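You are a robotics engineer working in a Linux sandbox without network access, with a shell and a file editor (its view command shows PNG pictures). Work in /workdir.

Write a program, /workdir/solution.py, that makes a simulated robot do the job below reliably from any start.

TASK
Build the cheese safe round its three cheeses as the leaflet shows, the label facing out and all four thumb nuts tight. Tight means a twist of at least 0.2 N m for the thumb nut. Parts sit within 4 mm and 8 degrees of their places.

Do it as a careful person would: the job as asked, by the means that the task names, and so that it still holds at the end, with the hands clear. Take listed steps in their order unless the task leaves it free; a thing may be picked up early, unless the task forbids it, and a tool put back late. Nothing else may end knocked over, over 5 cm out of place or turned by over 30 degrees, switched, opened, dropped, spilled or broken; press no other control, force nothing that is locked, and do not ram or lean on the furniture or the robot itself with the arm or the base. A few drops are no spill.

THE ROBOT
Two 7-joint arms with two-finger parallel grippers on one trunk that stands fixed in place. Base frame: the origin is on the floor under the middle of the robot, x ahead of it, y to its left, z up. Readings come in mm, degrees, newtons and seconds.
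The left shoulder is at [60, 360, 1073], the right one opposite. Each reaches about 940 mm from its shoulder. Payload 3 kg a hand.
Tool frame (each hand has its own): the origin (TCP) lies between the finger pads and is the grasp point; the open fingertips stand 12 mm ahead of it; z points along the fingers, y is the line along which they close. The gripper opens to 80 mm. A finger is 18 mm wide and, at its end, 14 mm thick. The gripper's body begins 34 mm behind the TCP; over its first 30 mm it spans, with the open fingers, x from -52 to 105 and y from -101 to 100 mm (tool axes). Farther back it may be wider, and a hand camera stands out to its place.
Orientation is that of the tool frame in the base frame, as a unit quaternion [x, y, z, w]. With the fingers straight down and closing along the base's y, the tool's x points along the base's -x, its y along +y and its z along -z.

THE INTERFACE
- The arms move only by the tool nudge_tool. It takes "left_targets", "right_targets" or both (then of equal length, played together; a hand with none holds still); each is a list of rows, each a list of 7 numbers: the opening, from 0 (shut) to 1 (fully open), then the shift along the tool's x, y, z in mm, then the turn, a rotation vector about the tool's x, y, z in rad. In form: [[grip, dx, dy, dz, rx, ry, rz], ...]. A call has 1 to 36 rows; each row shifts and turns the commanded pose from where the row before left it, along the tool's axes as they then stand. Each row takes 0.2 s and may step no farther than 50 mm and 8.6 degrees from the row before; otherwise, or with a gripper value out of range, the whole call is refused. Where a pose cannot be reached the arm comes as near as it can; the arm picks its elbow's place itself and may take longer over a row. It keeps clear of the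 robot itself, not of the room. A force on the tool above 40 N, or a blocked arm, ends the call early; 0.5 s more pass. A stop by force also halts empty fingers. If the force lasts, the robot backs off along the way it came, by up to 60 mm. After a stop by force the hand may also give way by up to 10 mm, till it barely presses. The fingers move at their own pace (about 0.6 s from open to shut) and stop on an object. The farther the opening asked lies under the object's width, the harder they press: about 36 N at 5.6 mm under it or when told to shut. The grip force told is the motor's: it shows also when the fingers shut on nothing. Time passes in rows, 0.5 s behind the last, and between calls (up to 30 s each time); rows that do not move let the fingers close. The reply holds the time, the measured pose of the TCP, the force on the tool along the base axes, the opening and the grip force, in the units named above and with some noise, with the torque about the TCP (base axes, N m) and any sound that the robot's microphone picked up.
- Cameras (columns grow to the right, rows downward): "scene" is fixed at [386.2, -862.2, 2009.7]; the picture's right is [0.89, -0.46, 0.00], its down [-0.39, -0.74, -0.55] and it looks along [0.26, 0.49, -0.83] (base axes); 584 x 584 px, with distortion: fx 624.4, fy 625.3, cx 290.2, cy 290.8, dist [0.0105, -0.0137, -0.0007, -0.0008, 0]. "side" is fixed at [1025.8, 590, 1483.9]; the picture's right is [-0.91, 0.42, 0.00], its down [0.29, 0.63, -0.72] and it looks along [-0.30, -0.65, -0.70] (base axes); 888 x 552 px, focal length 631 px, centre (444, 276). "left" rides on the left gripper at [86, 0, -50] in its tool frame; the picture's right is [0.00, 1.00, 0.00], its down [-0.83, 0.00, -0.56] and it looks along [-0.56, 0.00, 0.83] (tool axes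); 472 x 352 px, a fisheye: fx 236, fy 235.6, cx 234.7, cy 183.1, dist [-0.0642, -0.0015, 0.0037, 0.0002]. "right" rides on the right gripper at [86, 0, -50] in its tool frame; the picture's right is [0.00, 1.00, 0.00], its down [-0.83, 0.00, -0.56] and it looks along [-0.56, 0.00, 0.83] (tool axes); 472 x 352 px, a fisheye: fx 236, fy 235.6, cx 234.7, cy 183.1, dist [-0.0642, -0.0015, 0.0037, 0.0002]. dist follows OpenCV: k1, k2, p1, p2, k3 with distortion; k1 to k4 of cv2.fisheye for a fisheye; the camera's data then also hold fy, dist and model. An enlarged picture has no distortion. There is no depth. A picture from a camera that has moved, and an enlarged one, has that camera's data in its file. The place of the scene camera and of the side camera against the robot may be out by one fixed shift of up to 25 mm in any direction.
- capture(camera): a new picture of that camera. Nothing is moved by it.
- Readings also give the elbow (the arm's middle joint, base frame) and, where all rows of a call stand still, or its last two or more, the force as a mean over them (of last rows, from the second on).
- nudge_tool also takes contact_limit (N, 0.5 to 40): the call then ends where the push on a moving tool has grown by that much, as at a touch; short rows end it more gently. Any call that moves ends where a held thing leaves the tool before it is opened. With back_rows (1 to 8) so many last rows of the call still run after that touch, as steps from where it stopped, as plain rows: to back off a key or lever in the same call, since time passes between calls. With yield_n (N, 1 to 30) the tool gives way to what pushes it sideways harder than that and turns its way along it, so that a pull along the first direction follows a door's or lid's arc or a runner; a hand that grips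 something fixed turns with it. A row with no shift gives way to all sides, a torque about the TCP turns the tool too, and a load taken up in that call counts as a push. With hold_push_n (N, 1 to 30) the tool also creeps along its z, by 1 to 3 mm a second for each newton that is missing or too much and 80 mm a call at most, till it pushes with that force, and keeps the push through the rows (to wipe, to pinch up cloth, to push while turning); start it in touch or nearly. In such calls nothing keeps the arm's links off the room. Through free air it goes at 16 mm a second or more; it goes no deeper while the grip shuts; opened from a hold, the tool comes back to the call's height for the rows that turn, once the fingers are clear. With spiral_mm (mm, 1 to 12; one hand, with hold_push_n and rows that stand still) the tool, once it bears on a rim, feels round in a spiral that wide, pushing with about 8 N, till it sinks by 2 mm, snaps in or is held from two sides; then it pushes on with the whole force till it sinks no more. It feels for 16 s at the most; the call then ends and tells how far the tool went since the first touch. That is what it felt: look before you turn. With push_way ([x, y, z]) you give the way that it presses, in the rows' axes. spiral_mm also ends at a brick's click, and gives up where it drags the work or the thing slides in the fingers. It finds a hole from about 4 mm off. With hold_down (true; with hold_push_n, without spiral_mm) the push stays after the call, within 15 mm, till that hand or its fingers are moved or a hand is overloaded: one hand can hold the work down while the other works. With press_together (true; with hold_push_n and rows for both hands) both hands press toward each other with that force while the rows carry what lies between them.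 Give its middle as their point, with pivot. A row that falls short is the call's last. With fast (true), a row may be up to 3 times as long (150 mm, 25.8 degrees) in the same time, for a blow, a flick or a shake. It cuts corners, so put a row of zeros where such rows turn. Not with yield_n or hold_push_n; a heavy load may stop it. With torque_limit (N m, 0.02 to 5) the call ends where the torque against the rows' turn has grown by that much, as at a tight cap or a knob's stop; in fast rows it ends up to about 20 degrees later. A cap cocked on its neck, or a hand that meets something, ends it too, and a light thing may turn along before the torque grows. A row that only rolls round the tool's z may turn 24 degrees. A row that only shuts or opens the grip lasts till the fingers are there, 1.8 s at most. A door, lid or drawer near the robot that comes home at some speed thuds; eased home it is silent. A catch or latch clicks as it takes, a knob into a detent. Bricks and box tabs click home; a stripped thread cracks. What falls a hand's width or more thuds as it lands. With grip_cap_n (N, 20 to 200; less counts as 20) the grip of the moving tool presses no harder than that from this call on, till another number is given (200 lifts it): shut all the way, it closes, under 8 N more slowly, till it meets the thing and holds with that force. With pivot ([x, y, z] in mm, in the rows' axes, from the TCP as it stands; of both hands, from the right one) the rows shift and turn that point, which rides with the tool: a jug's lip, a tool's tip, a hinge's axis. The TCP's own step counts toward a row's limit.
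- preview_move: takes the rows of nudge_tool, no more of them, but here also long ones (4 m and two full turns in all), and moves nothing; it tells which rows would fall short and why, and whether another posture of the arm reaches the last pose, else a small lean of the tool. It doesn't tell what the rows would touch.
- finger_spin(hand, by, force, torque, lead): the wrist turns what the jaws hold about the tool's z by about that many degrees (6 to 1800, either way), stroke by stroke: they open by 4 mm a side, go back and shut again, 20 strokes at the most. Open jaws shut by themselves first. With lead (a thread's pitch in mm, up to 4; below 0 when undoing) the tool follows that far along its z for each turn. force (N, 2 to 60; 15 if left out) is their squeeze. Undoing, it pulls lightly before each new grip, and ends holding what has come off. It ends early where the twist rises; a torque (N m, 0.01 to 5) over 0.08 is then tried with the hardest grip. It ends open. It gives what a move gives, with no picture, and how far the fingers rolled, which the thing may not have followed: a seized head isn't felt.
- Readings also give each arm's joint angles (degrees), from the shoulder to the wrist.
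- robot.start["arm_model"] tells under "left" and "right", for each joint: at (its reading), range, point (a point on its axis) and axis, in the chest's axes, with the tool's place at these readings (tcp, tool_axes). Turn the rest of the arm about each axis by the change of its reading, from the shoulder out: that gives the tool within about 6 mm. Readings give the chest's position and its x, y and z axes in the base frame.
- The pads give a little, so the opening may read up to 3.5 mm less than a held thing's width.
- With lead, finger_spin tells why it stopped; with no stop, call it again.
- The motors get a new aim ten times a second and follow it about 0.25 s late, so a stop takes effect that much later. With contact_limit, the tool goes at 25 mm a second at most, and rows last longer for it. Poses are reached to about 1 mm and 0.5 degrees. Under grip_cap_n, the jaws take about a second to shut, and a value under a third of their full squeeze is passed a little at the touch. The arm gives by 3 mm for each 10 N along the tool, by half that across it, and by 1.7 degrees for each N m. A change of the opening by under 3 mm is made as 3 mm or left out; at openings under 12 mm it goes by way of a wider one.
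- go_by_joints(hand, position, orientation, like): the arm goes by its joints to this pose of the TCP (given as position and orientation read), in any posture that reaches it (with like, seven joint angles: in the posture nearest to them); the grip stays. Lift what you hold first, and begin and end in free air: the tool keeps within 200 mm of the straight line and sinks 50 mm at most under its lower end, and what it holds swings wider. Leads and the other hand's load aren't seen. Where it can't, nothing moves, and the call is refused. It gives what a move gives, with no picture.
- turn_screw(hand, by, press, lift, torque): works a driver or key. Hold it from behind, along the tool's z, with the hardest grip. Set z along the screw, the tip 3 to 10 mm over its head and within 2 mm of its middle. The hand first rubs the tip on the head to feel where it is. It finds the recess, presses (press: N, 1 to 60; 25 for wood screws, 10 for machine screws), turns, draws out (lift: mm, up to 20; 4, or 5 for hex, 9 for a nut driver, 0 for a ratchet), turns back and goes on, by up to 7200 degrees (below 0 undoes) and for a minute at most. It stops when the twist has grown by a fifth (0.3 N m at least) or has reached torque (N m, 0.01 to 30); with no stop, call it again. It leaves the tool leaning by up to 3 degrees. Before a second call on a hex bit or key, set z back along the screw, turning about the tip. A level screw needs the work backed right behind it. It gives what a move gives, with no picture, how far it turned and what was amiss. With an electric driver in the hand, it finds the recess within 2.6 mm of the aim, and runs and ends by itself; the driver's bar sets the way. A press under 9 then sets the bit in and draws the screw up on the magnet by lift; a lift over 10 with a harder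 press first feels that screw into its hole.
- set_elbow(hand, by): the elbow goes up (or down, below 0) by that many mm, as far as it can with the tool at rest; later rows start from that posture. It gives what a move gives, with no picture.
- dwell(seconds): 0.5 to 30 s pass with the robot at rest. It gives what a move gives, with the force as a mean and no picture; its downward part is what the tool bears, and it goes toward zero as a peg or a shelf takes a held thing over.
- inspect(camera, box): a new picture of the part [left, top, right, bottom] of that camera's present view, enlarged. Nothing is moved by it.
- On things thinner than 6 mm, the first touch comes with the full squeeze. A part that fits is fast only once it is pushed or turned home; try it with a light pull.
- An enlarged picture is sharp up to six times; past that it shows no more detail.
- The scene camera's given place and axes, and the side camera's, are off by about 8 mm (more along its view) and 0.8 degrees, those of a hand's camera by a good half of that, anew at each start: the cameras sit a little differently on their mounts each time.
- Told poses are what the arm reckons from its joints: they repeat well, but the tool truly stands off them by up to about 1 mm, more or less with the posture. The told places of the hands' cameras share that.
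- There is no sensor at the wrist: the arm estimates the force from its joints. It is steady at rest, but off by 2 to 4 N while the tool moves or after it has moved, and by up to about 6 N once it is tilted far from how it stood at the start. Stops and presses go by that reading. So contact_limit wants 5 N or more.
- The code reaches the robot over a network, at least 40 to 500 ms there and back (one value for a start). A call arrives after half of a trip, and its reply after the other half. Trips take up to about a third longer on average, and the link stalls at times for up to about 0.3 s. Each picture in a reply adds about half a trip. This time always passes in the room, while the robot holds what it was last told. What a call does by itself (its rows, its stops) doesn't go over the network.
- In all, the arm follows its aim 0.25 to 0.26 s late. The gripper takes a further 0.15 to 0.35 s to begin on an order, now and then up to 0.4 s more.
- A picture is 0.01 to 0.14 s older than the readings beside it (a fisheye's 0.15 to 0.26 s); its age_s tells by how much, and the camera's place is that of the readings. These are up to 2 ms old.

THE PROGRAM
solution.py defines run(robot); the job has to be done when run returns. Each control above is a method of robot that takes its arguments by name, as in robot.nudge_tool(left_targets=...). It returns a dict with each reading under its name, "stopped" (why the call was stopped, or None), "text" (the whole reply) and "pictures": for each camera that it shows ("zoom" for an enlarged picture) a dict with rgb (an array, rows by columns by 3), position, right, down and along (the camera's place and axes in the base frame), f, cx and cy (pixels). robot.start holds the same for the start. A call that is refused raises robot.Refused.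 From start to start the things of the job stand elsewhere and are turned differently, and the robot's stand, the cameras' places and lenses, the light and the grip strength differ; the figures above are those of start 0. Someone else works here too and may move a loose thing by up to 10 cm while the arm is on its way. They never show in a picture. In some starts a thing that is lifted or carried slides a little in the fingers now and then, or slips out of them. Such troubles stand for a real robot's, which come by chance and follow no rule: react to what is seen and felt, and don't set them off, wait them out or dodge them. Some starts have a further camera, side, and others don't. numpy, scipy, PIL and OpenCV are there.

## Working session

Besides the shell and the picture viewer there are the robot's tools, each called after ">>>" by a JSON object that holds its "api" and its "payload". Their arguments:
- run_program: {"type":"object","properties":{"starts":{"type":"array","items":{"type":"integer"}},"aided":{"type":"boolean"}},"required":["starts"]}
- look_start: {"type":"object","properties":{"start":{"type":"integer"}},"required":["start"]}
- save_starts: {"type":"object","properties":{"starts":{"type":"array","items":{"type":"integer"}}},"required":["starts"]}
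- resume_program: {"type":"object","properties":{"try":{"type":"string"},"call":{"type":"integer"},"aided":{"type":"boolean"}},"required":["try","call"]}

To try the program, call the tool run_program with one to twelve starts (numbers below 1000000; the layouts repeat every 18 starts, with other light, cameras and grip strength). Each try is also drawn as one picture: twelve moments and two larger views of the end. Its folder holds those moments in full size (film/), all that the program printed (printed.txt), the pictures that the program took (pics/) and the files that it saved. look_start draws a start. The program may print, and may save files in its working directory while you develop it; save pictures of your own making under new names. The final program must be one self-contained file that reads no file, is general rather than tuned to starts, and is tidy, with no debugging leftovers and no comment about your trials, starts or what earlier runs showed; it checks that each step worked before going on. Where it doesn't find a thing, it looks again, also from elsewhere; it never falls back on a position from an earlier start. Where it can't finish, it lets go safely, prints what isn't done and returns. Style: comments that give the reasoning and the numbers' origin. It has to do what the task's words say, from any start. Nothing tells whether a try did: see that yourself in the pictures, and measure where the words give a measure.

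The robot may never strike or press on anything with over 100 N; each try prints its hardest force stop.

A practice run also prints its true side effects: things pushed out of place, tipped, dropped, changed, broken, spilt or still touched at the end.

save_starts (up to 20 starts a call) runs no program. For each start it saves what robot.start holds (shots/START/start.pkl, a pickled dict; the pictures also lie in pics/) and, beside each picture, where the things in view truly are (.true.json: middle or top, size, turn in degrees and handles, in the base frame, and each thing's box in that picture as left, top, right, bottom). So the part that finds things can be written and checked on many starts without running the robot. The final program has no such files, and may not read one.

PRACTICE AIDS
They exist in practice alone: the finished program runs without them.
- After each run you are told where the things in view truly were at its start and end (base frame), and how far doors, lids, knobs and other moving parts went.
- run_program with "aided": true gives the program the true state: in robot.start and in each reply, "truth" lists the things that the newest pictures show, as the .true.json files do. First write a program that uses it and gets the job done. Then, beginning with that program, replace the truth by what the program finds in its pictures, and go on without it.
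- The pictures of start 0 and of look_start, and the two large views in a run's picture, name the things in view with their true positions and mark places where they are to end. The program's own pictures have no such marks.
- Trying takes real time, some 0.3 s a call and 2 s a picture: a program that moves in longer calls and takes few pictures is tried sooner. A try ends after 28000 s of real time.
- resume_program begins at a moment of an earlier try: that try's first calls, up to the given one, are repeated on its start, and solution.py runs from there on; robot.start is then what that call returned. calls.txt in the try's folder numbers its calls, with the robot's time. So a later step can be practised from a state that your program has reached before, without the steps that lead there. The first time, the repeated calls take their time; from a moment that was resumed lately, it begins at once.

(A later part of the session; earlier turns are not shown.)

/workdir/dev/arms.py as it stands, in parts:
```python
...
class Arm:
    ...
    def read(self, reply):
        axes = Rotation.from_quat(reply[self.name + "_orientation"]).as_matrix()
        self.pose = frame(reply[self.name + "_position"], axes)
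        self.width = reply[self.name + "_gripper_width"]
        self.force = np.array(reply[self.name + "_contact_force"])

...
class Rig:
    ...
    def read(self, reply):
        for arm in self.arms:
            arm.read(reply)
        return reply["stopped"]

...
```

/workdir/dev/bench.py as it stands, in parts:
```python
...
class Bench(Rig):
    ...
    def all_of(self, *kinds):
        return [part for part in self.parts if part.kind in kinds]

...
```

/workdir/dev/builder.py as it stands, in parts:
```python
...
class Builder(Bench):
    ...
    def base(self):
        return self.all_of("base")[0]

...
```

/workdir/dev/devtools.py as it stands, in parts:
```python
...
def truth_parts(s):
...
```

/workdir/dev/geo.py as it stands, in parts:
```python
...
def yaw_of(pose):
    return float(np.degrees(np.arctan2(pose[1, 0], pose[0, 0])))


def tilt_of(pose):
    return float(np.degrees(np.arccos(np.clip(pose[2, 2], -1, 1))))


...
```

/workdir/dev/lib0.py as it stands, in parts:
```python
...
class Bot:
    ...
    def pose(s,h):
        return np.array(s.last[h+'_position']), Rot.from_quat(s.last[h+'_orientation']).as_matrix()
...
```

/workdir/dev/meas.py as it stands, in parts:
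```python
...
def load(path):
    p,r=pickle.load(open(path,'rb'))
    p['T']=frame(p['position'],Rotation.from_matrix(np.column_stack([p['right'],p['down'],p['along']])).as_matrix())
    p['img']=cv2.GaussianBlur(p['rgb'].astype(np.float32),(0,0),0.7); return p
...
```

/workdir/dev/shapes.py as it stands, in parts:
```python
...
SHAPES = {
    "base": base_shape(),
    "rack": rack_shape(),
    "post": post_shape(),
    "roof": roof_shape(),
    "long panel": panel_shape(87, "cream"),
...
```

```bash
cd /workdir/dev && cat builder.py build.py rec.py wrapdev.py devtools.py mont.py
```

```text
# ----------------------------------------------------------------------------
# Grips
# ----------------------------------------------------------------------------

def roof_grips():
    """By the handle. Where the arm is too short for that the hand leans; the light roof turns with the pads."""
    return [Grip(tool_pose(0, 0, 27, yaw, 0, lean), 16, 19, hover=70, drawback=abs(lean),
                 settled=tool_pose(0, 0, 27, yaw))
            for lean in (0, 3, -3, 6, -6, 9, -9, 12, -12) for yaw in (0, 180)]


def rim_grips():
    """One finger in the base's recess, one outside its long edge. Off the middle,
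    away from the camera's side, so that the camera clears the rod."""
    return [Grip(tool_pose(-side * along, 69.7 * edge, 27.5, 90 - 90 * side), 46.6, 5, hover=60)
            for along in (15, 22, 30) for side in (-1, 1) for edge in (-1, 1)]


def rack_grips():
    """By an end bar, 11 mm towards the camera, so that the rod passes between the hand's body and the camera."""
    return [Grip(tool_pose(82 * end, 11 * side, 25.5, 90 * side), 8, 15, hover=70)
            for end in (-1, 1) for side in (-1, 1)]


def post_grips():
    return [Grip(tool_pose(0, 0, POST_HEIGHT - 5, yaw), 26, 17) for yaw in (0, 90, 180, 270)]


# ----------------------------------------------------------------------------
# Sliding the base
# ----------------------------------------------------------------------------

def slide_route(start, obstacles, grip, arm, goal_cost):
    """The base's poses on the cheapest way to a good goal, on a lattice of 10 mm
    and 5 degrees. goal_cost takes a function that carries a point of the base to
    all poses of the lattice, and their yaws."""
    low, high = np.array(TABLE_AREA)
    free = np.pad(np.ones((high - low) // 2, np.uint8), 1)

    def cells(points):
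        return tuple(np.moveaxis(((points[..., :2] - low) / 2 + 1).astype(int).clip(0, np.array(free.shape) - 1), -1, 0))

    free[cells(obstacles)] = 0
    room_map = 2 * cv2.distanceTransform(free, cv2.DIST_L2, 5)
    steps = np.stack(np.meshgrid(np.arange(-30, 11), np.arange(-55, 11), np.arange(-9, 10), indexing="ij"), -1)
    x, y, yaws = np.moveaxis(steps * (10, 10, 5) + (*start[:2, 3], yaw_of(start)), -1, 0)
    cos, sin = np.cos(np.radians(yaws)), np.sin(np.radians(yaws))

    def carried(point):
        return np.stack([x + cos * point[0] - sin * point[1], y + sin * point[0] + cos * point[1],
                         np.full(x.shape, TABLE + point[2])], -1)

    fingers = apply(grip.pose, corners((-9, -grip.opening / 2 - 14, 0), (9, grip.opening / 2 + 14, 0)))
    outline = np.vstack([along_edges(rectangle(118, 93, 0), 12)[0], corners((-118, -93, 0), (118, 93, 0)), fingers])
    room = np.min([room_map[cells(carried(point))] for point in outline], 0)
    toll = np.where((room > 3) & (arm.spare_reach(carried(grip.pose[:3, 3])) > 6), 1 + 150 / room.clip(3) ** 2, np.inf)
    number = np.arange(toll.size).reshape(toll.shape)
    first = number[(steps == 0).all(-1)][0]
    toll.flat[first] = 1
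    inner = np.argwhere(np.isfinite(toll))
    links = []
    for move in lattice((-1, -1, -1), (1, 1, 1), 1).astype(int):
        a, b = tuple(inner.T), tuple((inner + move).clip(0, np.array(toll.shape) - 1).T)
        links.append(np.column_stack([number[a], number[b], 10 * np.linalg.norm(move) * toll[b]]))
    links = np.vstack(links)
    links = links[np.isfinite(links[:, 2]) & (links[:, 0] != links[:, 1])]
    graph = coo_matrix((links[:, 2], links[:, :2].T.astype(int)), shape=(toll.size,) * 2)
    cost, before = dijkstra(graph, indices=first, return_predecessors=True)
    cost = cost + np.where(room > 12, goal_cost(carried, yaws), np.inf).ravel()
    if not np.isfinite(cost.min()):
        raise Failure("there is no way to slide the base to where the arm can work on it")
    route = [cost.argmin()]
    while route[-1] != first:
        route.append(before[route[-1]])
    return [placed(x.flat[i], y.flat[i], TABLE, yaws.flat[i]) for i in route[::-1]]


# ----------------------------------------------------------------------------
# The job
# ----------------------------------------------------------------------------

CHEESES = {"goat cheese": -52, "ashed cheese": 0, "washed cheese": 52}     # along the rack, as the leaflet shows
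PANELS = ("labelled panel", "long panel", "short panel")

# Stances (x, y, z, yaw) of the left and right hand for the first look round.
# They are high above everything, and far enough apart in yaw to tell a shift
# of the camera on its hand from a shift of what it sees.
LOOK_ROUND = [((590, 250, 1080, 180), (610, -260, 1080, 180)),
              ((660, -20, 1020, 180), (740, -330, 1010, 110)),
              ((720, 90, 1010, 90), (680, -480, 1010, 180)),
              ((720, 330, 1010, 110), (760, -330, 1010, 270))]


class Builder(Bench):
    def steps(self):
        steps = [("look round", self.survey), ("clear the roof out of the way", self.park_roof),
                 ("bring the base within reach", self.fetch_base), ("rack", self.fit_rack),
                 ("slide the base to the work place", self.slide_to_work)]
        return steps

    def carry_out(self, step):
        step()

    def stand_down(self):
        pass

    @property
    def base(self):
        return self.all_of("base")[0]

    def built(self):
        return [part for part in self.parts if part.seat is not None]

    def follow_base(self):
        for part in self.built():
            part.pose = self.base.pose @ part.seat

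    # -- step 0: what is where

    def survey(self):
        views, sightings = [], []
        for stances in LOOK_ROUND:
            self.move({arm: [tool_pose(*stance)] for arm, stance in zip(self.arms, stances)}, settle=2)
            views += [self.picture(arm) for arm in self.arms]
            if not self.parts:
                for view in views:
                    learn_table_tone(view)
                for kind in ("base", "roof"):
                    pose = candidates(views[1:], SHAPES[kind], *TABLE_AREA, 1)[0]
                    self.parts.append(Part(kind, nearest_turn(pose, -90, 180)))
            for view in views[-2:]:
                for part in self.parts:
                    seen = apply(view.seen_pose(part), part.shape.points)
                    if view.shows(seen).mean() > 0.7 and np.linalg.norm(seen, axis=1).mean() < 520:
                        arm = getattr(self, view.camera.hand)
                        sightings.append(sighting(self.enlarged(arm, apply(part.pose, part.shape.points), 15), part))
        sightings = calibrate(filter(None, sightings))
        self.sightings = [(t.view.camera.hand, t.part.kind) for t in sightings]
        for kind, count, foot in [("rack", 1, 0), ("slate", 1, 0), *[(cheese, 1, SLATE_TOP) for cheese in CHEESES],
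                                  ("post", 4, 0), ("nut", 4, 0), ("labelled panel", 1, STAND_FLOOR),
                                  ("long panel", 1, STAND_FLOOR), ("short panel", 2, STAND_FLOOR)]:
            if len(self.find(kind, views, count, attitude=shift(z=foot))) < count:
                raise Failure(f"a {kind} is not to be found")
        self.parts += [Part("stand", panel.pose @ shift(z=-STAND_FLOOR)) for panel in self.all_of(*PANELS)]

    # -- step 1: the base, where the right arm reaches all four rods

    def park_roof(self):
        """The base has to pass where the roof lies. The roof waits at the table's
        right end, crosswise, with its middle 70 mm inside the edge."""
        arm, roof = self.right, self.all_of("roof")[0]
        if not self.take(arm, roof, roof_grips()):
            raise Failure("the roof is out of reach")
        self.move({arm: [raised(arm.pose, 30)]})
        cloud = self.cloud()
        spots = [placed(x, TABLE_AREA[0][1] + 70, TABLE, yaw) for x in range(680, 780, 30) for yaw in (0, 180)]
        self.put_down(arm, max(spots, key=lambda spot: clearance(self.tool_for(arm, spot), 16, cloud, roof)
                               - abs(arm.twist(self.tool_for(arm, spot))) / 5))

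    def slide_base(self, grip, goal_cost):
        """With the fingers shut on the base or its rack."""
        arm, base = self.right, self.base
        route = slide_route(base.pose, self.cloud([base, *self.built()]), grip, arm, goal_cost)
        hold = inverse(base.pose) @ arm.pose
        self.move({arm: [pose @ hold for pose in route[:0:-2][::-1]]}, step=30, settle=1)
        base.pose = arm.pose @ inverse(hold)
        base.pose = placed(*base.place[:2], TABLE, yaw_of(base.pose))
        self.follow_base()

    def rack_seat_grips(self, spare):
        """The rack's grips that the arm can also keep at the base."""
        return [grip for grip in rack_grips()
                if self.right.reaches(self.base.pose @ shift(z=FLOOR) @ grip.pose, spare)]

    def fetch_base(self):
        arm, base = self.right, self.base

        def goal_cost(carried, yaws):
            spare = np.max([arm.spare_reach(carried(grip.pose[:3, 3])) for grip in rack_grips()], 0)
            return np.where(spare > 35, 0, np.inf)

        for _ in range(3):
            if self.rack_seat_grips(20):
                return
            grip = self.take(arm, base, rim_grips())
            if not grip:
                raise Failure("the base is out of reach")
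            base.pose, base.hand, arm.held = arm.pose @ base.pose, None, None
            self.slide_base(grip, goal_cost)
            self.set_opening(arm, grip.opening)
            self.move({arm: [raised(arm.pose, grip.hover)]}, settle=1)
            if self.look(arm, [base]):
                self.search(base)
        raise Failure("the base doesn't come along")

    # -- setting parts in

    def line_up(self, arm, seat, height):
        """Hold the part `height` mm over its seat, by pictures that show it together with the base."""
        part = arm.held
        for _ in range(4):
            if self.look(arm, [part, self.base]):
                raise Mishap(f"the {part.kind} or the base isn't where it should be")
            self.follow_base()
            goal = self.tool_for(arm, self.base.pose @ seat, height)
            distance, angle = gap(arm.pose @ part.pose, goal @ part.pose)
            self.move({arm: [goal]}, settle=1)
            if distance < 1.5 and angle < 1:
                return

    def ease_in(self, arm, target, above, below, nudge=0.8):
        """Lower the held part from `above` to `below` mm over the target. Where
        it lands on a rim instead, lift it and try a little to each side."""
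        for dx, dy in [(0, 0), (0, 0), (1, 0), (-1, 0), (0, 1), (0, -1), (1, 1), (-1, -1), (1, -1), (-1, 1)]:
            aim = target @ shift(nudge * dx, nudge * dy)
            self.adjust(arm, self.tool_for(arm, aim, above))
            goal = self.tool_for(arm, aim, below)
            self.feel(arm, goal)
            if arm.pose[2, 3] - goal[2, 3] < 2.5:
                return
        raise Mishap(f"the {arm.held.kind} doesn't go in")

    # -- step 2: the rack

    def fit_rack(self):
        arm, rack = self.right, self.all_of("rack")[0]
        rack.pose = nearest_turn(rack.pose, yaw_of(self.base.pose), 180)
        grip = self.take(arm, rack, self.rack_seat_grips(15))
        if not grip:
            raise Failure("the rack is out of reach")
        seat = shift(z=FLOOR)
        self.move({arm: [raised(arm.pose, 30)]})
        self.travel(arm, self.tool_for(arm, self.base.pose @ seat, ROD_TOP))
        self.line_up(arm, seat, ROD_TOP)
        self.move({arm: [self.tool_for(arm, self.base.pose @ seat, 30)]}, step=25, settle=1)
        self.line_up(arm, seat, 30)
        self.ease_in(arm, self.base.pose @ seat, 9, -0.5)
        rack.pose, rack.hand, arm.held, rack.seat = arm.pose @ rack.pose, None, None, seat

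    def slide_to_work(self):
        arm = self.right

        def goal_cost(carried, yaws):
            spare = np.min([arm.spare_reach(carried((*rod, ROD_TOP + POST_HEIGHT))) for rod in RODS], 0)
            return np.where(spare > 25, 4 * np.abs(wrap(yaws + 90)) + 3 * np.maximum(80 - spare, 0), np.inf)

        self.slide_base(arm.grip, goal_cost)
        self.set_opening(arm, arm.grip.opening)
        self.move({arm: [raised(arm.pose, ROD_TOP)]}, step=30, settle=1)
        self.look(arm, [self.base, *self.built()])
#!/usr/bin/env python3
"""build.py [final] [stop=N] [resume=RUN:step] [skip=a,b] [extra=file]"""
import sys,pickle,base64,pickletools,io
D='/workdir/dev/'; A=dict((a.split('=',1)+[''])[:2] for a in sys.argv[1:])
src=''.join(open(D+f+'.py').read() for f in 'geo shapes vision finder arms bench builder'.split())
if 'final' not in A:
    res='None'
    if 'resume' in A:
        run,i=A['resume'].split(':'); raw=open(f'/workdir/runs/{run}/ck{int(i):02d}.pkl','rb').read()
        f=io.BytesIO(raw)
        for op,_,_ in pickletools.genops(f): pass
        n=pickle.load(f); res=repr((int(i),n,base64.b64encode(raw).decode())); print('resume at call',n)
    src+=open(D+'rec.py').read()+open(D+'wrapdev.py').read()
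    src+=f"RESUME={res}\nSTOP={A.get('stop',99)}\nSKIP={A.get('skip','').split(',')}\nEXTRA=None\n"
    if 'extra' in A: src+=open(D+A['extra']).read()
open('/workdir/solution.py','w').write(src); compile(src,'solution.py','exec')


# ---------------------------------------------------------------- dev wrapper
import pickle as _pickle, time as _time, traceback as _traceback
class Recorder:
    def __init__(s, robot):
        s._r=robot; s.start=robot.start; s.Refused=robot.Refused; s.n=0; s.clock=robot.start.get('clock',0)
        s.f=open('record.pkl','wb'); s.log=open('log.txt','w'); s._dump('start',{},robot.start)
    def _dump(s,name,kw,r):
        if isinstance(r,dict):
            r=dict(r); r['pictures']={c:{**{k:v for k,v in p.items() if k!='rgb'},'png':cv2.imencode('.png',p['rgb'])[1]} for c,p in r.get('pictures',{}).items()}
        _pickle.dump((name,kw,r),s.f); s.f.flush()
    def note(s,*a):
        print(f'[{s.n} {s.clock:.0f}]',*a,file=s.log); s.log.flush()
    def __getattr__(s,name):
        def call(**kw):
            try: r=getattr(s._r,name)(**kw)
            except s.Refused as e:
                s.n+=1; s._dump(name,kw,str(e)); s.note('REFUSED',name,e); raise
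            s.n+=1; s.clock=r.get('clock',s.clock); s._dump(name,kw,r)
            if r.get('stopped'): s.note('stopped',name,r['stopped'])
            return r
        return call
import os as _os
np.set_printoptions(suppress=True,precision=2,linewidth=200)
_REC=None
def _e(a,b): return to_step(inverse(a)@b)*[1,1,1,57.3,57.3,57.3]
def _p(P): return np.r_[P[:3,3],yaw_of(P),tilt_of(P)]
def _overlay(view,parts,others):
    im=view.rgb.clip(0,255).astype('u1').copy()
    for t in traces_of([view],parts,others,0.6):
        good=t.weight*(np.abs(t.linearise()[0])<np.maximum(.5*t.scale,.7))>.3
        for q,g in zip(t.pixels,good): cv2.circle(im,(int(q[0]*16),int(q[1]*16)),9,(0,255,255) if g else (255,0,255),-1,cv2.LINE_AA,4)
    return im
_fit0=fit
def fit(views,freedoms,others=(),*a,**k):
    before={p:p.pose for p in freedoms}
    r=_fit0(views,freedoms,others,*a,**k)
    if _REC and 'widths' not in k:
        for p in freedoms: _REC.note('  fit',p.kind,p.hand or '','sup %.2f'%r[p],'d',_e(before[p],p.pose),'at',to_step(inverse(before[p]@inverse(before[p]))@p.pose@turn('x',180))*[1,1,1,57.3,57.3,57.3] if p.hand else _p(p.pose))
        if views and _REC.n>_SURVEYED[0]:
            ims=[cv2.resize(_overlay(v,list(freedoms),list(dict.fromkeys([*others,*freedoms]))),(472,472)) for v in views]
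            _os.makedirs('ov',exist_ok=True); cv2.imwrite(f'ov/{_REC.n:04d}_{list(freedoms)[0].kind.split()[0]}.jpg',np.hstack(ims)[...,::-1],[1,88])
    return r
_SURVEYED=[0]
_play0=Rig.play
def _play(s,rows,**o):
    r=_play0(s,rows,**o)
    _REC.note('play',*[f'{a.name[0]}{len(q)} {a.stance(a.pose)} w{a.width} F{a.force}' for a,q in rows.items()],o or '')
    return r
Rig.play=_play
class _Pk(_pickle.Pickler):
    def persistent_id(s,o):
        if isinstance(o,Recorder): return 'robot'
        if isinstance(o,Shape):
            for k,v in SHAPES.items():
                if v is o: return 'shape:'+k
        if isinstance(o,type) and globals().get(o.__name__) is o: return 'class:'+o.__name__
class _Up(_pickle.Unpickler):
    def persistent_load(s,i):
        return _REC if i=='robot' else SHAPES[i[6:]] if i[:6]=='shape:' else globals()[i[6:]]
def run(robot):
    global _REC
    robot=_REC=Recorder(robot); first=0
    if RESUME:
        import io,base64
        first,n0,blob=RESUME; b=_Up(io.BytesIO(base64.b64decode(blob))).load(); robot.n=n0
        if 'left_position' in robot.start: b.read(robot.start)
    else: b=Builder(robot)
    steps=b.steps()
    try:
        for i,(name,step) in enumerate(steps):
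            if i<first or name in SKIP: continue
            if i>=STOP: break
            with open(f'ck{i:02d}.pkl','wb') as f: _Pk(f).dump(b); _pickle.dump(robot.n,f)
            robot.note('=====',i,name); t=robot.clock
            _SURVEYED[0]=10**9 if i==0 else 0
            b.carry_out(step)
            print(i,name,'%.0f'%(robot.clock-t),end='; ')
        with open(f'ck{i if i>=STOP else i+1:02d}.pkl','wb') as f: _Pk(f).dump(b); _pickle.dump(robot.n,f)
        if EXTRA: EXTRA(b)
    except Exception as e:
        robot.note('EXC',_traceback.format_exc()); print('\nFAILED',name,repr(e))
        b.stand_down()
import pickle, json, glob, time
np.set_printoptions(suppress=True,precision=2,linewidth=160)
def load_view(path,cams):
    p,r=pickle.load(open(path,'rb'))
    h='left' if np.linalg.norm(p['position']-r['left_position'])<110 else 'right'
    return View(p,cams[h],frame(r[h+'_position'],Rotation.from_quat(r[h+'_orientation']).as_matrix()),r[h+'_gripper_width'])
KIND={'cheese safe base':'base','grooved post':'post','slatted rack':'rack','long gauze panel':'long panel','short gauze panel':'short panel','labelled gauze panel':'labelled panel','cheese safe roof':'roof','thumb nut':'nut'}
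def truth_parts(s):
    T={}
    for f in glob.glob(f'/workdir/shots/{s}/pics/*.true.json'):
        for t in json.load(open(f))['things']: T[(t['name'],tuple(t['centre']))]=t
    out=[]
    for t in T.values():
        k=KIND.get(t['name'],t['name']); P=placed(*t['centre'][:2],t['foot_top_z'][0],t['yaw'])
        if k=='labelled panel': P=P@shift(y=5.5)
        out.append(Part(k,P))
    return out
def overlay(view,parts,others=(),scale=1):
    im=cv2.resize(view.rgb.clip(0,255).astype('u1'),None,fx=scale,fy=scale,interpolation=cv2.INTER_CUBIC)
    for t in traces_of([view],parts,list(parts)+list(others),0.6):
        good=t.weight*(np.abs(t.linearise()[0])<np.maximum(.5*t.scale,.7))>.3
        for q,g in zip((t.pixels+.5)*scale-.5,good): cv2.circle(im,(int(q[0]*16),int(q[1]*16)),11,(0,255,255) if g else (255,0,255),-1,cv2.LINE_AA,4)
    return im
def sheet(ims,out,cols=4):
    h=max(i.shape[0] for i in ims);w=max(i.shape[1] for i in ims);cols=min(cols,len(ims))
    W=np.zeros((h*((len(ims)+cols-1)//cols),w*cols,3),'u1')
    for k,i in enumerate(ims): W[k//cols*h:k//cols*h+i.shape[0],k%cols*w:k%cols*w+i.shape[1]]=i
    cv2.imwrite(out,W[...,::-1])
def load_record(d):
    out=[]
    with open(d+'/record.pkl','rb') as f:
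        while True:
            try: n,kw,r=pickle.load(f)
            except Exception: break
            out.append((n,kw,r))
    return out
def decoded(r):
    r=dict(r); r['pictures']={c:{**{k:v for k,v in p.items() if k!='png'},'rgb':cv2.imdecode(p['png'],1)} for c,p in r['pictures'].items()}
    return r
def views_of(d,cams=None,only=None):
    cams=cams or {h:Camera(h) for h in('left','right')}; V={}; last=None
    for i,(n,kw,r) in enumerate(load_record(d)):
        if isinstance(r,str): continue
        if 'left_position' in r: last=r
        if n in('capture','inspect') and (only is None or i in only):
            h=kw['camera']
            if h not in cams: continue
            p=list(decoded(r)['pictures'].values())[0]
            V[i]=View(p,cams[h],frame(last[h+'_position'],Rotation.from_quat(last[h+'_orientation']).as_matrix()),last[h+'_gripper_width'])
    return V,cams
def errs(a,b): return to_step(inverse(a)@b)*[1,1,1,57.3,57.3,57.3]
import sys
from PIL import Image, ImageDraw
def mont(files,out,cols=3,scale=1.0):
    ims=[Image.open(f).convert('RGB') for f in files]
    ims=[im.resize((int(im.width*scale),int(im.height*scale)),Image.LANCZOS) for im in ims]
    w=max(i.width for i in ims);h=max(i.height for i in ims)
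    W=Image.new('RGB',(w*min(cols,len(ims)),h*((len(ims)+cols-1)//cols)))
    for i,(im,f) in enumerate(zip(ims,files)):
        ImageDraw.Draw(im).text((3,3),f.split('/')[-1],fill=(255,255,0))
        W.paste(im,((i%cols)*w,(i//cols)*h))
    W.save(out)
if __name__=='__main__':
    mont(sys.argv[4:],sys.argv[1],int(sys.argv[2]),float(sys.argv[3]))
```

```bash
cd /workdir && cat runs/008_start13/log.txt; ls runs/008_start13 runs/008_start13/ov; echo; cat runs/008_start0/log.txt | tail -30
```

```text
[0 0] ===== 0 look round
[1 2] play l4 [ 590.4  250.1 1079.8  180.    -0.     0. ] w79.9 F[-1.9  0.6  0.2] r4 [ 610.3 -259.7 1079.8  180.    -0.     0. ] w79.9 F[-0.9 -1.2 -0.4] 
[4 7] play l9 [ 659.6  -20.3 1020.2  180.    -0.     0. ] w79.9 F[-0.5  1.1  2.3] r11 [ 739.5  -330.3  1009.8   109.95   -0.03   -0.16] w79.9 F[-2.  -0.3  0. ] 
[9 12] play l14 [ 719.9    90.6  1009.8    90.08    0.16   -0.  ] w79.9 F[-1.8  0.1  0.1] r11 [ 680.1  -479.7  1010.    180.      0.23   -0.11] w79.9 F[-1.2  0.9  0. ] 
[14 18] play l8 [ 720.6   329.3  1009.6   109.95   -0.35   -0.1 ] w79.9 F[-1.2  1.  -0.9] r14 [ 760.5  -330.8  1009.4   269.84    0.24   -0.24] w79.9 F[-2.1 -0.5 -0.7] 
[17 18]   fit rack  sup 0.97 d [-2.68  2.26  0.28  0.01  0.06 -1.21] at [ 658.46 -440.42  740.28   82.59    0.06]
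[17 18]   fit slate  sup 0.75 d [-2.94  3.44 -0.13 -0.08  0.01 -0.14] at [ 621.49 -212.86  739.87   88.51    0.08]
[17 18]   fit goat cheese  sup 0.97 d [ 0.52 -1.53  0.24 -0.01  0.01  0.  ] at [ 622.52 -211.53  748.24    0.      0.01]
[17 18]   fit ashed cheese  sup 0.70 d [-0.23  0.16  0.18 -0.02 -0.01 -0.  ] at [ 619.77 -285.84  748.18   -0.      0.02]
[17 18]   fit washed cheese  sup 1.00 d [ 0.73  3.28  0.08  0.   -0.01 -0.  ] at [ 624.73 -136.72  748.08   -0.      0.01]
[17 18]   fit post  sup 0.72 d [-1.03 -1.11 -0.22  0.   -0.02  4.87] at [624.79 239.08 739.78  -5.13   0.02]
[17 18]   fit post  sup 0.79 d [-1.1   0.81 -0.27 -0.   -0.04  2.93] at [621.39 168.77 739.73 102.93   0.04]
[17 18]   fit post  sup 0.75 d [-0.24  2.67 -0.3   0.02 -0.07 -4.9 ] at [672.24 317.33 739.7  175.1    0.07]
[17 18]   fit post  sup 0.87 d [ 0.22 -1.99 -0.48  0.01  0.02 -0.73] at [632.08 123.43 739.52 -80.73   0.02]
[17 18]   fit nut  sup 0.86 d [-0.72 -1.85 -0.22  0.   -0.   -0.  ] at [649.28  -7.85 739.78  -0.     0.  ]
[17 18]   fit nut  sup 0.72 d [-0.73 -1.25 -0.09 -0.   -0.01 -0.  ] at [597.27 -13.25 739.91  -0.     0.01]
[17 18]   fit nut  sup 0.75 d [-0.86  0.19 -0.16  0.   -0.    0.  ] at [609.14  56.19 739.84   0.     0.  ]
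[17 18]   fit nut  sup 0.75 d [-0.5   1.11 -0.31 -0.   -0.   -0.  ] at [781.5   93.11 739.69  -0.     0.  ]
[17 18]   fit labelled panel  sup 0.63 d [-0.51 -0.81 -0.38  0.14 -0.06 -0.41] at [813.6  169.13 747.62   7.49   0.15]
[17 18]   fit long panel  sup 0.67 d [-2.03 -0.24  0.11 -0.05  0.01 -0.34] at [792.02 323.49 748.11   7.56   0.05]
[17 18]   fit short panel  sup 0.64 d [-0.12  0.16 -0.11 -0.04 -0.05  0.28] at [805.86 220.15 747.89   7.67   0.06]
[17 18]   fit short panel  sup 0.68 d [-1.25 -0.17 -0.22  0.13 -0.    0.29] at [798.78 271.67 747.78   7.67   0.13]
[17 18] ===== 1 clear the roof out of the way
[18 34] play r6 [ 865.1  -412.    836.5   270.02   -0.24    9.33] w29.3 F[-1.6 -0.4  0.7] l10 [ 479.6   420.5  1060.2   180.11    0.23   -0.11] w79.9 F[-1.8  0.4 -0.8] 
[19 34]   fit roof  sup 0.97 d [-0.58 -0.04  0.02  0.01  0.02 -0.13] at [ 875.5  -412.86  740.04  -90.21    0.03]
[20 36] play r2 [ 872.   -413.1   791.    269.99    0.16    9.08] w29.3 F[-0.9 -1.1  1. ] 
[21 37] play r5 [ 875.2 -412.6  766.8  269.5    0.2    9. ] w29.3 F[-0.9 -0.2  0.3] {'contact_limit': 7.0}
[22 38] play r1 [ 874.4  -413.1   768.5   269.74    0.23    8.19] w18.0 F[ 1.  -0.8  2.5] 
[23 40] play r1 [ 874.2 -413.   796.9  269.5    0.2    9. ] w16.0 F[-1.4 -0.1 -3.7] 
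[24 43] play r15 [ 681.1  -681.    780.8   180.34    0.23   -0.12] w16.0 F[-1.4  0.2 -3.7] 
[25 43]   fit roof right sup 0.96 d [-0.47  0.17 -0.69 -0.01  0.13 -0.21] at [-0.47 -0.17 27.69 -0.01 -0.13  0.21]
[26 45] play r1 [ 680.3  -679.4   773.9   179.89   -0.23   -0.11] w16.0 F[-1.3  0.3 -3.2] 
[27 46] play r2 [ 679.2  -680.4   767.7   180.57    0.46   -0.12] w16.0 F[-1.7  0.4 -1.6] {'contact_limit': 7.0}
[28 47] play r1 [ 679.1  -680.3   766.7   180.57    0.46   -0.  ] w29.0 F[-1.1  0.  -0.2] 
[29 49] play r3 [ 679.2  -679.8   837.6   180.46    0.46   -0.  ] w29.0 F[-0.9 -0.2 -0.3] 
[30 49]   fit roof  sup 0.90 d [ 1.08 -0.04  0.32 -0.01 -0.09  0.33] at [ 678.92 -679.96  740.32 -179.67    0.09]
[30 49] ===== 2 bring the base within reach
[31 54] play r20 [772.   -39.3  826.3  263.35   0.09  -0.08] w59.9 F[-0.7 -0.1 -0.5] 
[32 54]   fit base  sup 0.93 d [ 0.44 -0.29 -0.03  0.09  0.02 -0.09] at [836.15 -77.79 739.93 -96.65   0.1 ]
[33 56] play r2 [770.4  -40.5  778.3  263.35  -0.    -0.  ] w59.9 F[-0.9  0.4  0.4] 
[34 57] play r3 [770.5  -39.8  767.3  263.35  -0.34   0.3 ] w59.9 F[-1.3  0.5  0.9] {'contact_limit': 7.0}
[35 59] play r1 [770.2  -39.5  767.1  263.35  -0.34   0.3 ] w46.6 F[-1.1  0.7  0.4] 
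[36 61] play r2 [764.1  -44.1  766.9  258.88   0.19  -0.31] w46.6 F[-0.9  0.8 -2.4] 
[37 63] play r1 [764.7  -43.7  767.4  258.3    0.14   0.18] w59.6 F[-2.4 -0.4  0.3] 
[38 65] play r3 [764.4  -44.5  827.6  258.3    0.06   0.25] w59.6 F[-1.1 -0.9 -0.4] 
[39 65]   fit base  sup 0.95 d [-0.19  0.6   0.03  0.1   0.07 -0.04] at [ 827.17  -86.97  740.03 -101.16    0.12]
[39 65] ===== 3 rack
[40 69] play r18 [ 637.7  -519.7   835.7   172.66    0.34    0.14] w20.5 F[-0.6  0.1  0. ] 
[41 69]   fit rack  sup 0.91 d [ 0.14  0.52 -0.17 -0.03  0.01  0.08] at [ 658.95 -440.62  740.11  -97.33    0.06]
[42 71] play r2 [ 637.9  -520.8   785.9   172.55   -0.12    0.11] w20.5 F[-1.5 -0.6  0.3] 
[43 73] play r5 [ 636.8  -520.4   766.    172.55   -0.12    0.11] w20.5 F[-1.1  0.3  0.2] {'contact_limit': 7.0}
[44 74] play r1 [ 636.7  -520.3   765.7   172.55   -0.01    0.11] w7.4 F[-1.3  0.2  0. ] 
[45 75] play r1 [ 636.7  -520.6   796.1   172.55   -0.01    0.23] w7.4 F[-0.9 -1.  -1.3] 
[46 79] play r15 [ 799.5  -165.    947.2   169.22    0.03   -0.34] w7.4 F[-1.9  0.  -1.2] 
[48 79]   fit rack right sup 0.96 d [-0.25  0.41  0.6  -0.15 -0.02 -0.09] at [-11.41  82.25  24.9   -0.1    0.13 -89.91]
[48 79]   fit base  sup 0.90 d [ 0.46 -0.09 -0.18 -0.16 -0.17  0.1 ] at [ 826.99  -87.41  739.85 -101.06    0.11]
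[49 81] play r2 [ 800.   -166.1   944.8   168.64   -0.02    0.23] w7.4 F[-1.4 -0.2  0. ] 
[51 81]   fit rack right sup 0.96 d [-0.02  0.12 -0.12 -0.01 -0.05 -0.02] at [-11.53  82.27  25.01  -0.07   0.18 -89.9 ]
[51 81]   fit base  sup 0.96 d [ 0.03 -0.1   0.02 -0.01 -0.12 -0.06] at [ 826.89  -87.42  739.87 -101.12    0.23]
[52 83] play r2 [ 800.   -166.1   944.6   169.22   -0.02    0.23] w7.4 F[-1.2  0.1 -0.4] 
[53 86] play r7 [ 800.5  -165.3   809.6   169.22   -0.45   -0.16] w7.4 F[-0.6 -0.3 -0.4] 
[55 86]   fit rack right sup 0.92 d [ 0.4  -1.55 -3.25 -4.41 -0.27 -0.06] at [ -9.97  81.87  28.26  -3.33   3.85 -89.78]
[55 86]   fit base  sup 0.89 d [-0.65  0.36  0.15 -0.01  0.01  0.08] at [ 827.36  -86.84  740.01 -101.04    0.22]
[56 88] play r2 [ 800.1  -164.9   811.6   169.2    -4.25   -0.06] w7.4 F[-1.5 -0.8 -1.5] 
[58 88]   fit rack right sup 0.91 d [-0.02 -0.04  0.02 -0.01  0.03  0.04] at [ -9.92  81.88  28.24  -3.36   3.84 -89.82]
[58 88]   fit base  sup 0.85 d [ 0.2  -0.19  0.14 -0.01  0.02 -0.  ] at [ 827.14  -87.    740.16 -101.04    0.21]
[59 90] play r2 [ 800.4  -164.7   810.    168.74   -4.27    0.04] w7.4 F[-0.6  0.5 -1.4] 
[60 91] play r2 [ 799.6  -165.2   791.    169.21   -4.83    0.  ] w7.4 F[-1.  -0.7 -1.1] 
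[61 92] play r2 [ 799.5  -165.5   790.9   169.08   -4.23   -0.29] w7.4 F[-2.6 -0.6 -0.9] 
[62 94] play r2 [ 799.5  -165.3   790.1   169.08   -4.7    -0.22] w7.4 F[-1.4 -0.4 -1.6] 
[63 95] play r2 [ 799.5  -165.3   781.2   169.2    -4.7    -0.21] w7.4 F[-2.5  0.   0.2] {'contact_limit': 7.0}
[63 95] ===== 4 slide the base to the work place
[63 95] EXC Traceback (most recent call last):
  File "solution.py", line 1420, in run
    b.carry_out(step)
    ~~~~~~~~~~~^^^^^^
  File "solution.py", line 1194, in carry_out
    step()
    ~~~~^^
  File "solution.py", line 1339, in slide_to_work
    self.slide_base(arm.grip, goal_cost)
    ~~~~~~~~~~~~~~~^^^^^^^^^^^^^^^^^^^^^
  File "solution.py", line 1255, in slide_base
    route = slide_route(base.pose, self.cloud([base, *self.built()]), grip, arm, goal_cost)
  File "solution.py", line 1163, in slide_route
    raise Failure("there is no way to slide the base to where the arm can work on it")
<run_path>.Failure: there is no way to slide the base to where the arm can work on it

runs/008_start13:
calls.txt
ck00.pkl
ck01.pkl
ck02.pkl
ck03.pkl
ck04.pkl
film
film.png
log.txt
ov
pics
printed.txt
record.pkl
solution.py

runs/008_start13/ov:
0019_roof.jpg
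0025_roof.jpg
0030_roof.jpg
0032_base.jpg
0039_base.jpg
0041_rack.jpg
0048_rack.jpg
0051_rack.jpg
0055_rack.jpg
0058_rack.jpg

[19 16]   fit nut  sup 0.83 d [-0.59 -0.43 -0.1  -0.   -0.    0.  ] at [671.41   9.57 739.9    0.     0.  ]
[19 16]   fit nut  sup 0.79 d [-0.73 -0.64 -0.01 -0.   -0.   -0.  ] at [619.27 -20.64 739.99  -0.     0.  ]
[19 16]   fit nut  sup 0.62 d [-0.9   0.23  0.02  0.   -0.    0.  ] at [723.1   32.23 740.02   0.     0.01]
[19 16]   fit nut  sup 0.79 d [-1.94 -0.14 -0.15  0.   -0.    0.  ] at [598.06  31.86 739.85  -0.     0.01]
[19 16]   fit labelled panel  sup 0.65 d [ 7.65 -0.21 -0.25  0.02 -0.03  0.78] at [887.61 132.84 747.75   8.67   0.04]
[19 16]   fit long panel  sup 0.67 d [-1.26 -1.   -0.1   0.07 -0.05  1.1 ] at [862.89 286.83 747.9    9.     0.09]
[19 16]   fit short panel  sup 0.48 d [ 9.05  0.4   0.04  0.    0.04 -0.17] at [856.93 181.56 748.04   7.22   0.04]
[19 16]   fit short panel  sup 0.56 d [-8.32  0.64 -0.04 -0.01  0.02  0.36] at [889.67 291.57 747.96   7.74   0.02]
[19 16] ===== 1 clear the roof out of the way
[20 31] play r6 [ 832.2  -440.3   836.1   259.13   -0.15   -0.18] w29.5 F[ 0.  -0.5  0. ] l10 [ 479.6   419.9  1060.8   180.     -0.     -0.23] w80.0 F[ 0.4 -0.5 -0.4] 
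[21 31]   fit roof  sup 0.03 d [-1.83  0.45 -0.01 -0.   -0.    0.5 ] at [ 832.38 -439.71  740.14 -100.58    0.02]
[21 31] EXC Traceback (most recent call last):
  File "solution.py", line 1420, in run
    b.carry_out(step)
    ~~~~~~~~~~~^^^^^^
  File "solution.py", line 1194, in carry_out
    step()
    ~~~~^^
  File "solution.py", line 1244, in park_roof
    if not self.take(arm, roof, roof_grips()):
           ~~~~~~~~~^^^^^^^^^^^^^^^^^^^^^^^^^
  File "solution.py", line 1058, in take
    grip = self.approach(arm, part, grips)
  File "solution.py", line 1034, in approach
    self.search(part)
    ~~~~~~~~~~~^^^^^^
  File "solution.py", line 1090, in search
    raise Failure(f"the {part.kind} is not to be found")
<run_path>.Failure: the roof is not to be found
```

View /workdir/start0/pics/000_side.png

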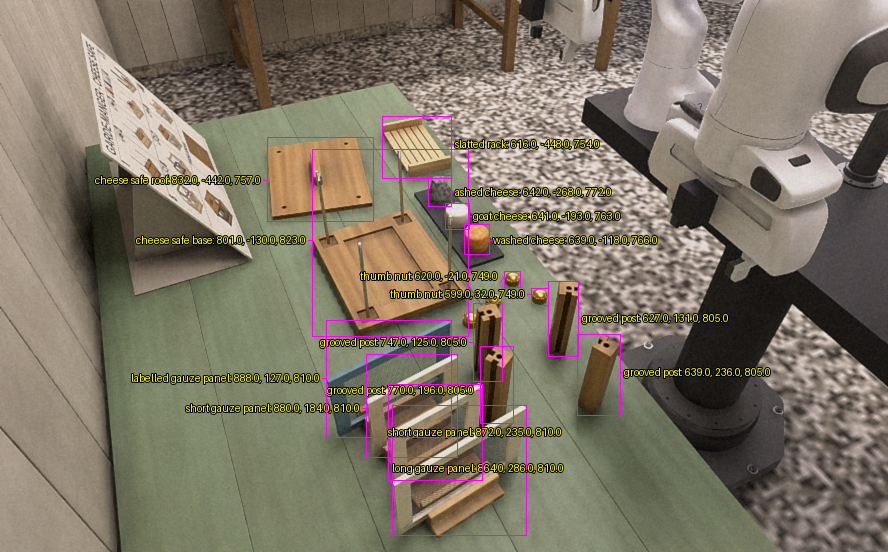

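View /workdir/runs/008_start13/film.png

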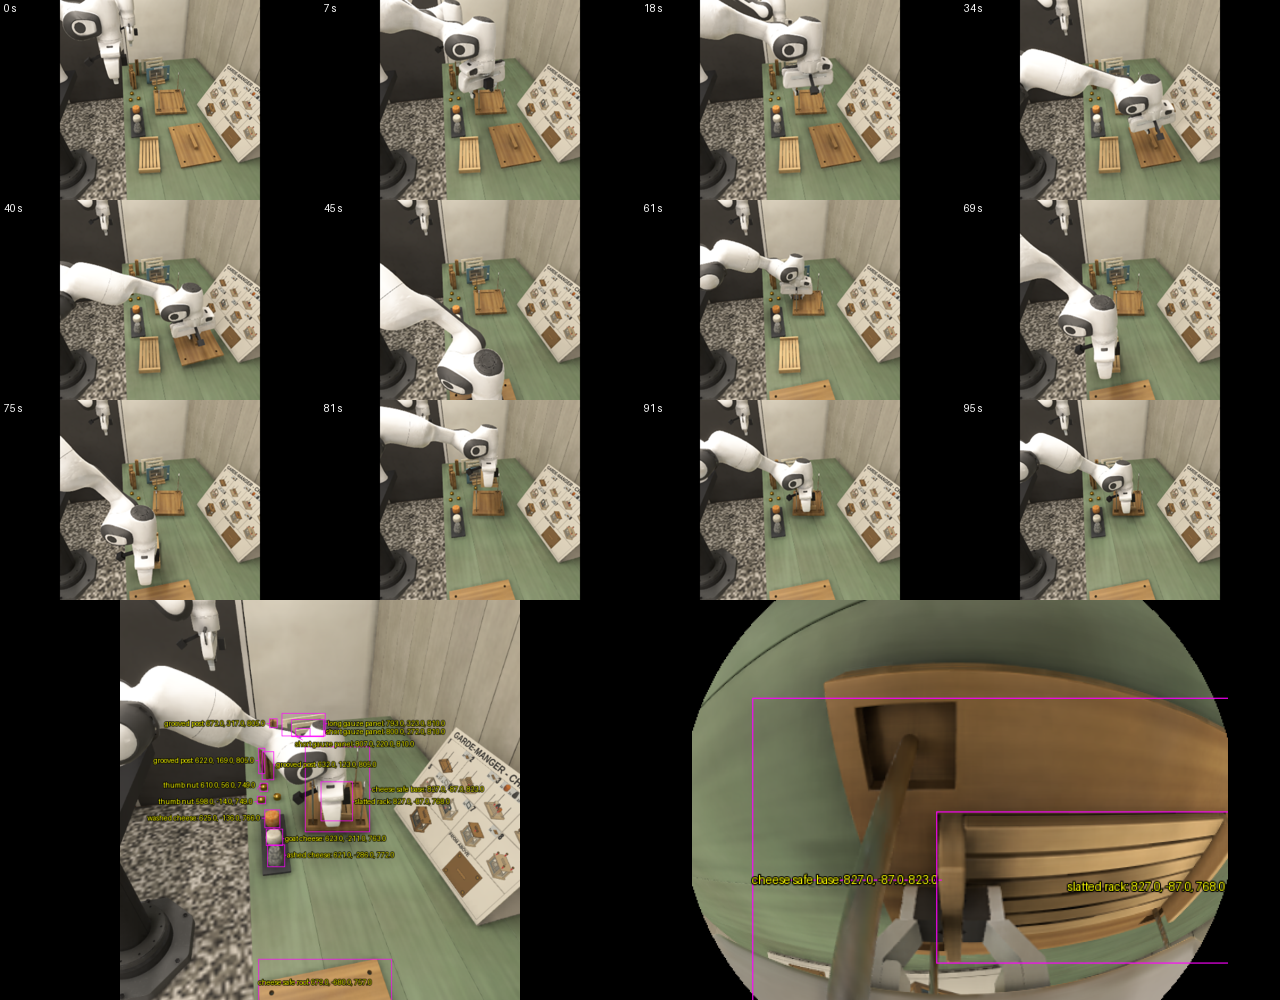

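```bash
cd /workdir/dev && cat > load.py <<'EOF'
# offline loader: exec all sources + devtools, and load checkpoints
import sys,pickle,io
D='/workdir/dev/'
for f in 'geo shapes vision finder arms bench builder devtools'.split(): exec(compile(open(D+f+'.py').read(),D+f+'.py','exec'))
class _Up(pickle.Unpickler):
    def persistent_load(s,i):
        return None if i=='robot' else SHAPES[i[6:]] if i[:6]=='shape:' else globals()[i[6:]]
def ck(run,i): return _Up(open(f'/workdir/runs/{run}/ck{i:02d}.pkl','rb')).load()
def P_(P): return np.r_[P[:3,3],yaw_of(P),tilt_of(P)]
EOF
cat > t1.py <<'EOF'
exec(open('/workdir/dev/load.py').read())
b=ck('008_start13',4)
for p in b.parts: print(p.kind,P_(p.pose),p.hand,p.seat is not None)
arm=b.right; g=arm.grip; print(g.pose)
print(P_(arm.pose), P_(b.base.pose@g.pose))
rack=b.all_of('rack')[0]; print(P_(rack.pose@g.pose))
EOF
python3 t1.py
```

```text
base [ 827.14  -87.    740.16 -101.04    0.21] None False
roof [ 678.92 -679.96  740.32 -179.67    0.09] None False
rack [ 826.83  -87.05  754.17 -100.93    0.14] None True
slate [ 621.49 -212.86  739.87   88.51    0.08] None False
goat cheese [ 622.52 -211.53  748.24    0.      0.01] None False
ashed cheese [ 619.77 -285.84  748.18   -0.      0.02] None False
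washed cheese [ 624.73 -136.72  748.08   -0.      0.01] None False
post [624.79 239.08 739.78  -5.13   0.02] None False
post [621.39 168.77 739.73 102.93   0.04] None False
post [672.24 317.33 739.7  175.1    0.07] None False
post [632.08 123.43 739.52 -80.73   0.02] None False
nut [649.28  -7.85 739.78  -0.     0.  ] None False
nut [597.27 -13.25 739.91  -0.     0.01] None False
nut [609.14  56.19 739.84   0.     0.  ] None False
nut [781.5   93.11 739.69  -0.     0.  ] None False
labelled panel [813.6  169.13 747.62   7.49   0.15] None False
long panel [792.02 323.49 748.11   7.56   0.05] None False
short panel [805.86 220.15 747.89   7.67   0.06] None False
short panel [798.78 271.67 747.78   7.67   0.13] None False
stand [813.61 169.15 739.62   7.49   0.15] None False
stand [792.02 323.48 740.11   7.56   0.05] None False
stand [805.87 220.14 739.89   7.67   0.06] None False
stand [798.78 271.69 739.78   7.67   0.13] None False
[[  0.   -1.   -0.   82. ]
 [ -1.   -0.   -0.  -11. ]
 [  0.    0.   -1.   25.5]
 [  0.    0.    0.    1. ]]
[ 799.5 -165.3  781.2  169.2  175.3] [ 800.69 -165.3   765.94  168.96  179.79]
[ 800.44 -165.43  779.77  169.07  179.86]
```

```bash
cd /workdir/dev && cat > t2.py <<'EOF'
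exec(open('/workdir/dev/load.py').read())
for s in range(18):
    T=truth_parts(s); d={}
    for p in T: d.setdefault(p.kind,[]).append(P_(p.pose))
    f=lambda k:' '.join('(%d,%d,%d)'%(q[0],q[1],q[3]) for q in d.get(k,[]))
    print(s,'base',f('base'),'roof',f('roof'),'rack',f('rack'),'goat',f('goat cheese'),'ash',f('ashed cheese'),'lab',f('labelled panel'),'long',f('long panel'))
    print('    posts',f('post'),'nuts',f('nut'))
EOF
python3 t2.py
```

```text
0 base (801,-130,-88) roof (832,-442,-101) rack (616,-448,-92) goat (641,-193,-89) ash (642,-268,-89) lab (887,132,9) long (864,286,9)
    posts (770,196,-58) (627,131,57) (747,125,-6) (639,236,-154) nuts (620,-21,-112) (599,32,-76)
1 base (798,-55,-89) roof (851,-362,-77) rack (645,-477,-111) goat (621,-172,-88) ash (624,-247,-88) lab (809,169,-19) long (863,317,-19)
    posts (616,107,-80) (681,173,122) (631,244,-39) (694,360,169) nuts (596,-27,-92) (590,47,-59)
2 base (817,-90,-92) roof (839,-368,-74) rack (644,-400,-89) goat (621,-164,-96) ash (613,-239,-96) lab (816,130,-25) long (881,273,-25)
    posts (682,125,-95) (719,208,103) (605,259,19) (773,374,141) nuts (612,-1,-82) (594,101,-92)
3 base (839,-75,-70) roof (851,-442,-104) rack (659,-440,-94) goat (619,-204,-96) ash (611,-279,-96) lab (844,165,4) long (833,321,4)
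    posts (593,106,-66) (704,159,63) (590,171,-10) (675,240,156) nuts (604,0,-58) (593,-51,-66)
4 base (819,-106,-85) roof (845,-432,-73) rack (632,-469,-81) goat (655,-180,-92) ash (651,-255,-92) lab (882,176,31) long (799,309,31)
    posts (667,81,-71) (643,143,111) (595,253,-18) (603,200,175) nuts (624,-1,-89) (589,94,-68)
5 base (812,-137,-98) roof (845,-411,-85) rack (648,-477,-103) goat (631,-170,-95) ash (624,-245,-95) lab (915,86,25) long (850,229,25)
    posts (653,123,-115) (687,187,81) (738,275,10) (741,352,-152) nuts (622,-15,-64) (735,132,-106)
6 base (824,-131,-87) roof (813,-411,-92) rack (628,-454,-92) goat (616,-191,-85) ash (623,-266,-85) lab (862,169,17) long (817,318,17)
    posts (712,135,-74) (691,53,99) (635,211,-34) (701,199,171) nuts (610,-42,-96) (604,111,-70)
7 base (831,-126,-101) roof (837,-430,-89) rack (643,-426,-103) goat (638,-188,-96) ash (630,-262,-96) lab (804,119,0) long (804,275,0)
    posts (713,174,-86) (649,151,59) (591,162,6) (643,203,-177) nuts (585,-22,-75) (595,83,-104)
8 base (827,-99,-71) roof (819,-386,-86) rack (655,-430,-89) goat (637,-212,-86) ash (642,-287,-86) lab (791,139,-24) long (855,282,-24)
    posts (651,107,-83) (633,183,66) (627,242,12) (674,325,151) nuts (593,-20,-83) (597,92,-92)
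9 base (810,-119,-98) roof (827,-438,-91) rack (643,-438,-88) goat (640,-212,-91) ash (639,-287,-91) lab (838,88,6) long (822,243,6)
    posts (618,139,-91) (673,153,86) (727,292,28) (641,232,156) nuts (626,-8,-108) (613,90,-89)
10 base (840,-112,-103) roof (825,-435,-98) rack (630,-471,-102) goat (650,-181,-87) ash (654,-256,-87) lab (807,139,-1) long (809,296,-1)
    posts (600,92,-84) (658,126,111) (629,209,-31) (581,312,175) nuts (735,80,-73) (593,14,-59)
11 base (844,-112,-99) roof (843,-446,-96) rack (649,-458,-89) goat (621,-176,-95) ash (615,-251,-95) lab (777,124,-37) long (871,248,-37)
    posts (623,128,-59) (616,184,119) (668,234,31) (700,347,-164) nuts (588,-7,-91) (620,47,-69)
12 base (827,-116,-80) roof (859,-415,-97) rack (638,-461,-96) goat (618,-194,-92) ash (616,-269,-92) lab (790,62,2) long (785,218,2)
    posts (692,130,-106) (645,185,78) (603,247,-17) (668,281,180) nuts (615,-9,-99) (621,130,-96)
13 base (836,-78,-96) roof (876,-413,-89) rack (659,-440,-97) goat (623,-211,-92) ash (621,-286,-92) lab (813,168,8) long (793,323,8)
    posts (632,123,-81) (622,169,104) (625,239,-4) (672,317,176) nuts (598,-14,-105) (610,56,-119)
14 base (820,-143,-92) roof (819,-413,-86) rack (640,-443,-98) goat (642,-210,-91) ash (641,-285,-91) lab (858,61,35) long (768,189,35)
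    posts (666,130,-95) (664,189,103) (612,206,-10) (661,259,-165) nuts (589,-9,-83) (596,105,-124)
15 base (837,-112,-75) roof (854,-431,-86) rack (642,-468,-75) goat (626,-170,-91) ash (625,-245,-91) lab (797,154,-23) long (858,298,-23)
    posts (676,63,-108) (622,140,91) (597,214,-22) (596,272,-176) nuts (627,-3,-82) (728,61,-65)
16 base (804,-59,-94) roof (859,-368,-95) rack (695,-462,-89) goat (625,-179,-87) ash (628,-254,-87) lab (828,173,-23) long (889,317,-23)
    posts (667,111,-108) (589,186,92) (631,231,9) (728,277,179) nuts (609,-15,-71) (614,90,-61)
17 base (837,-76,-82) roof (866,-411,-83) rack (644,-438,-78) goat (639,-208,-85) ash (646,-283,-85) lab (807,172,-21) long (864,318,-21)
    posts (616,42,-91) (630,173,79) (677,172,26) (686,273,-163) nuts (620,87,-99) (619,-5,-119)
```

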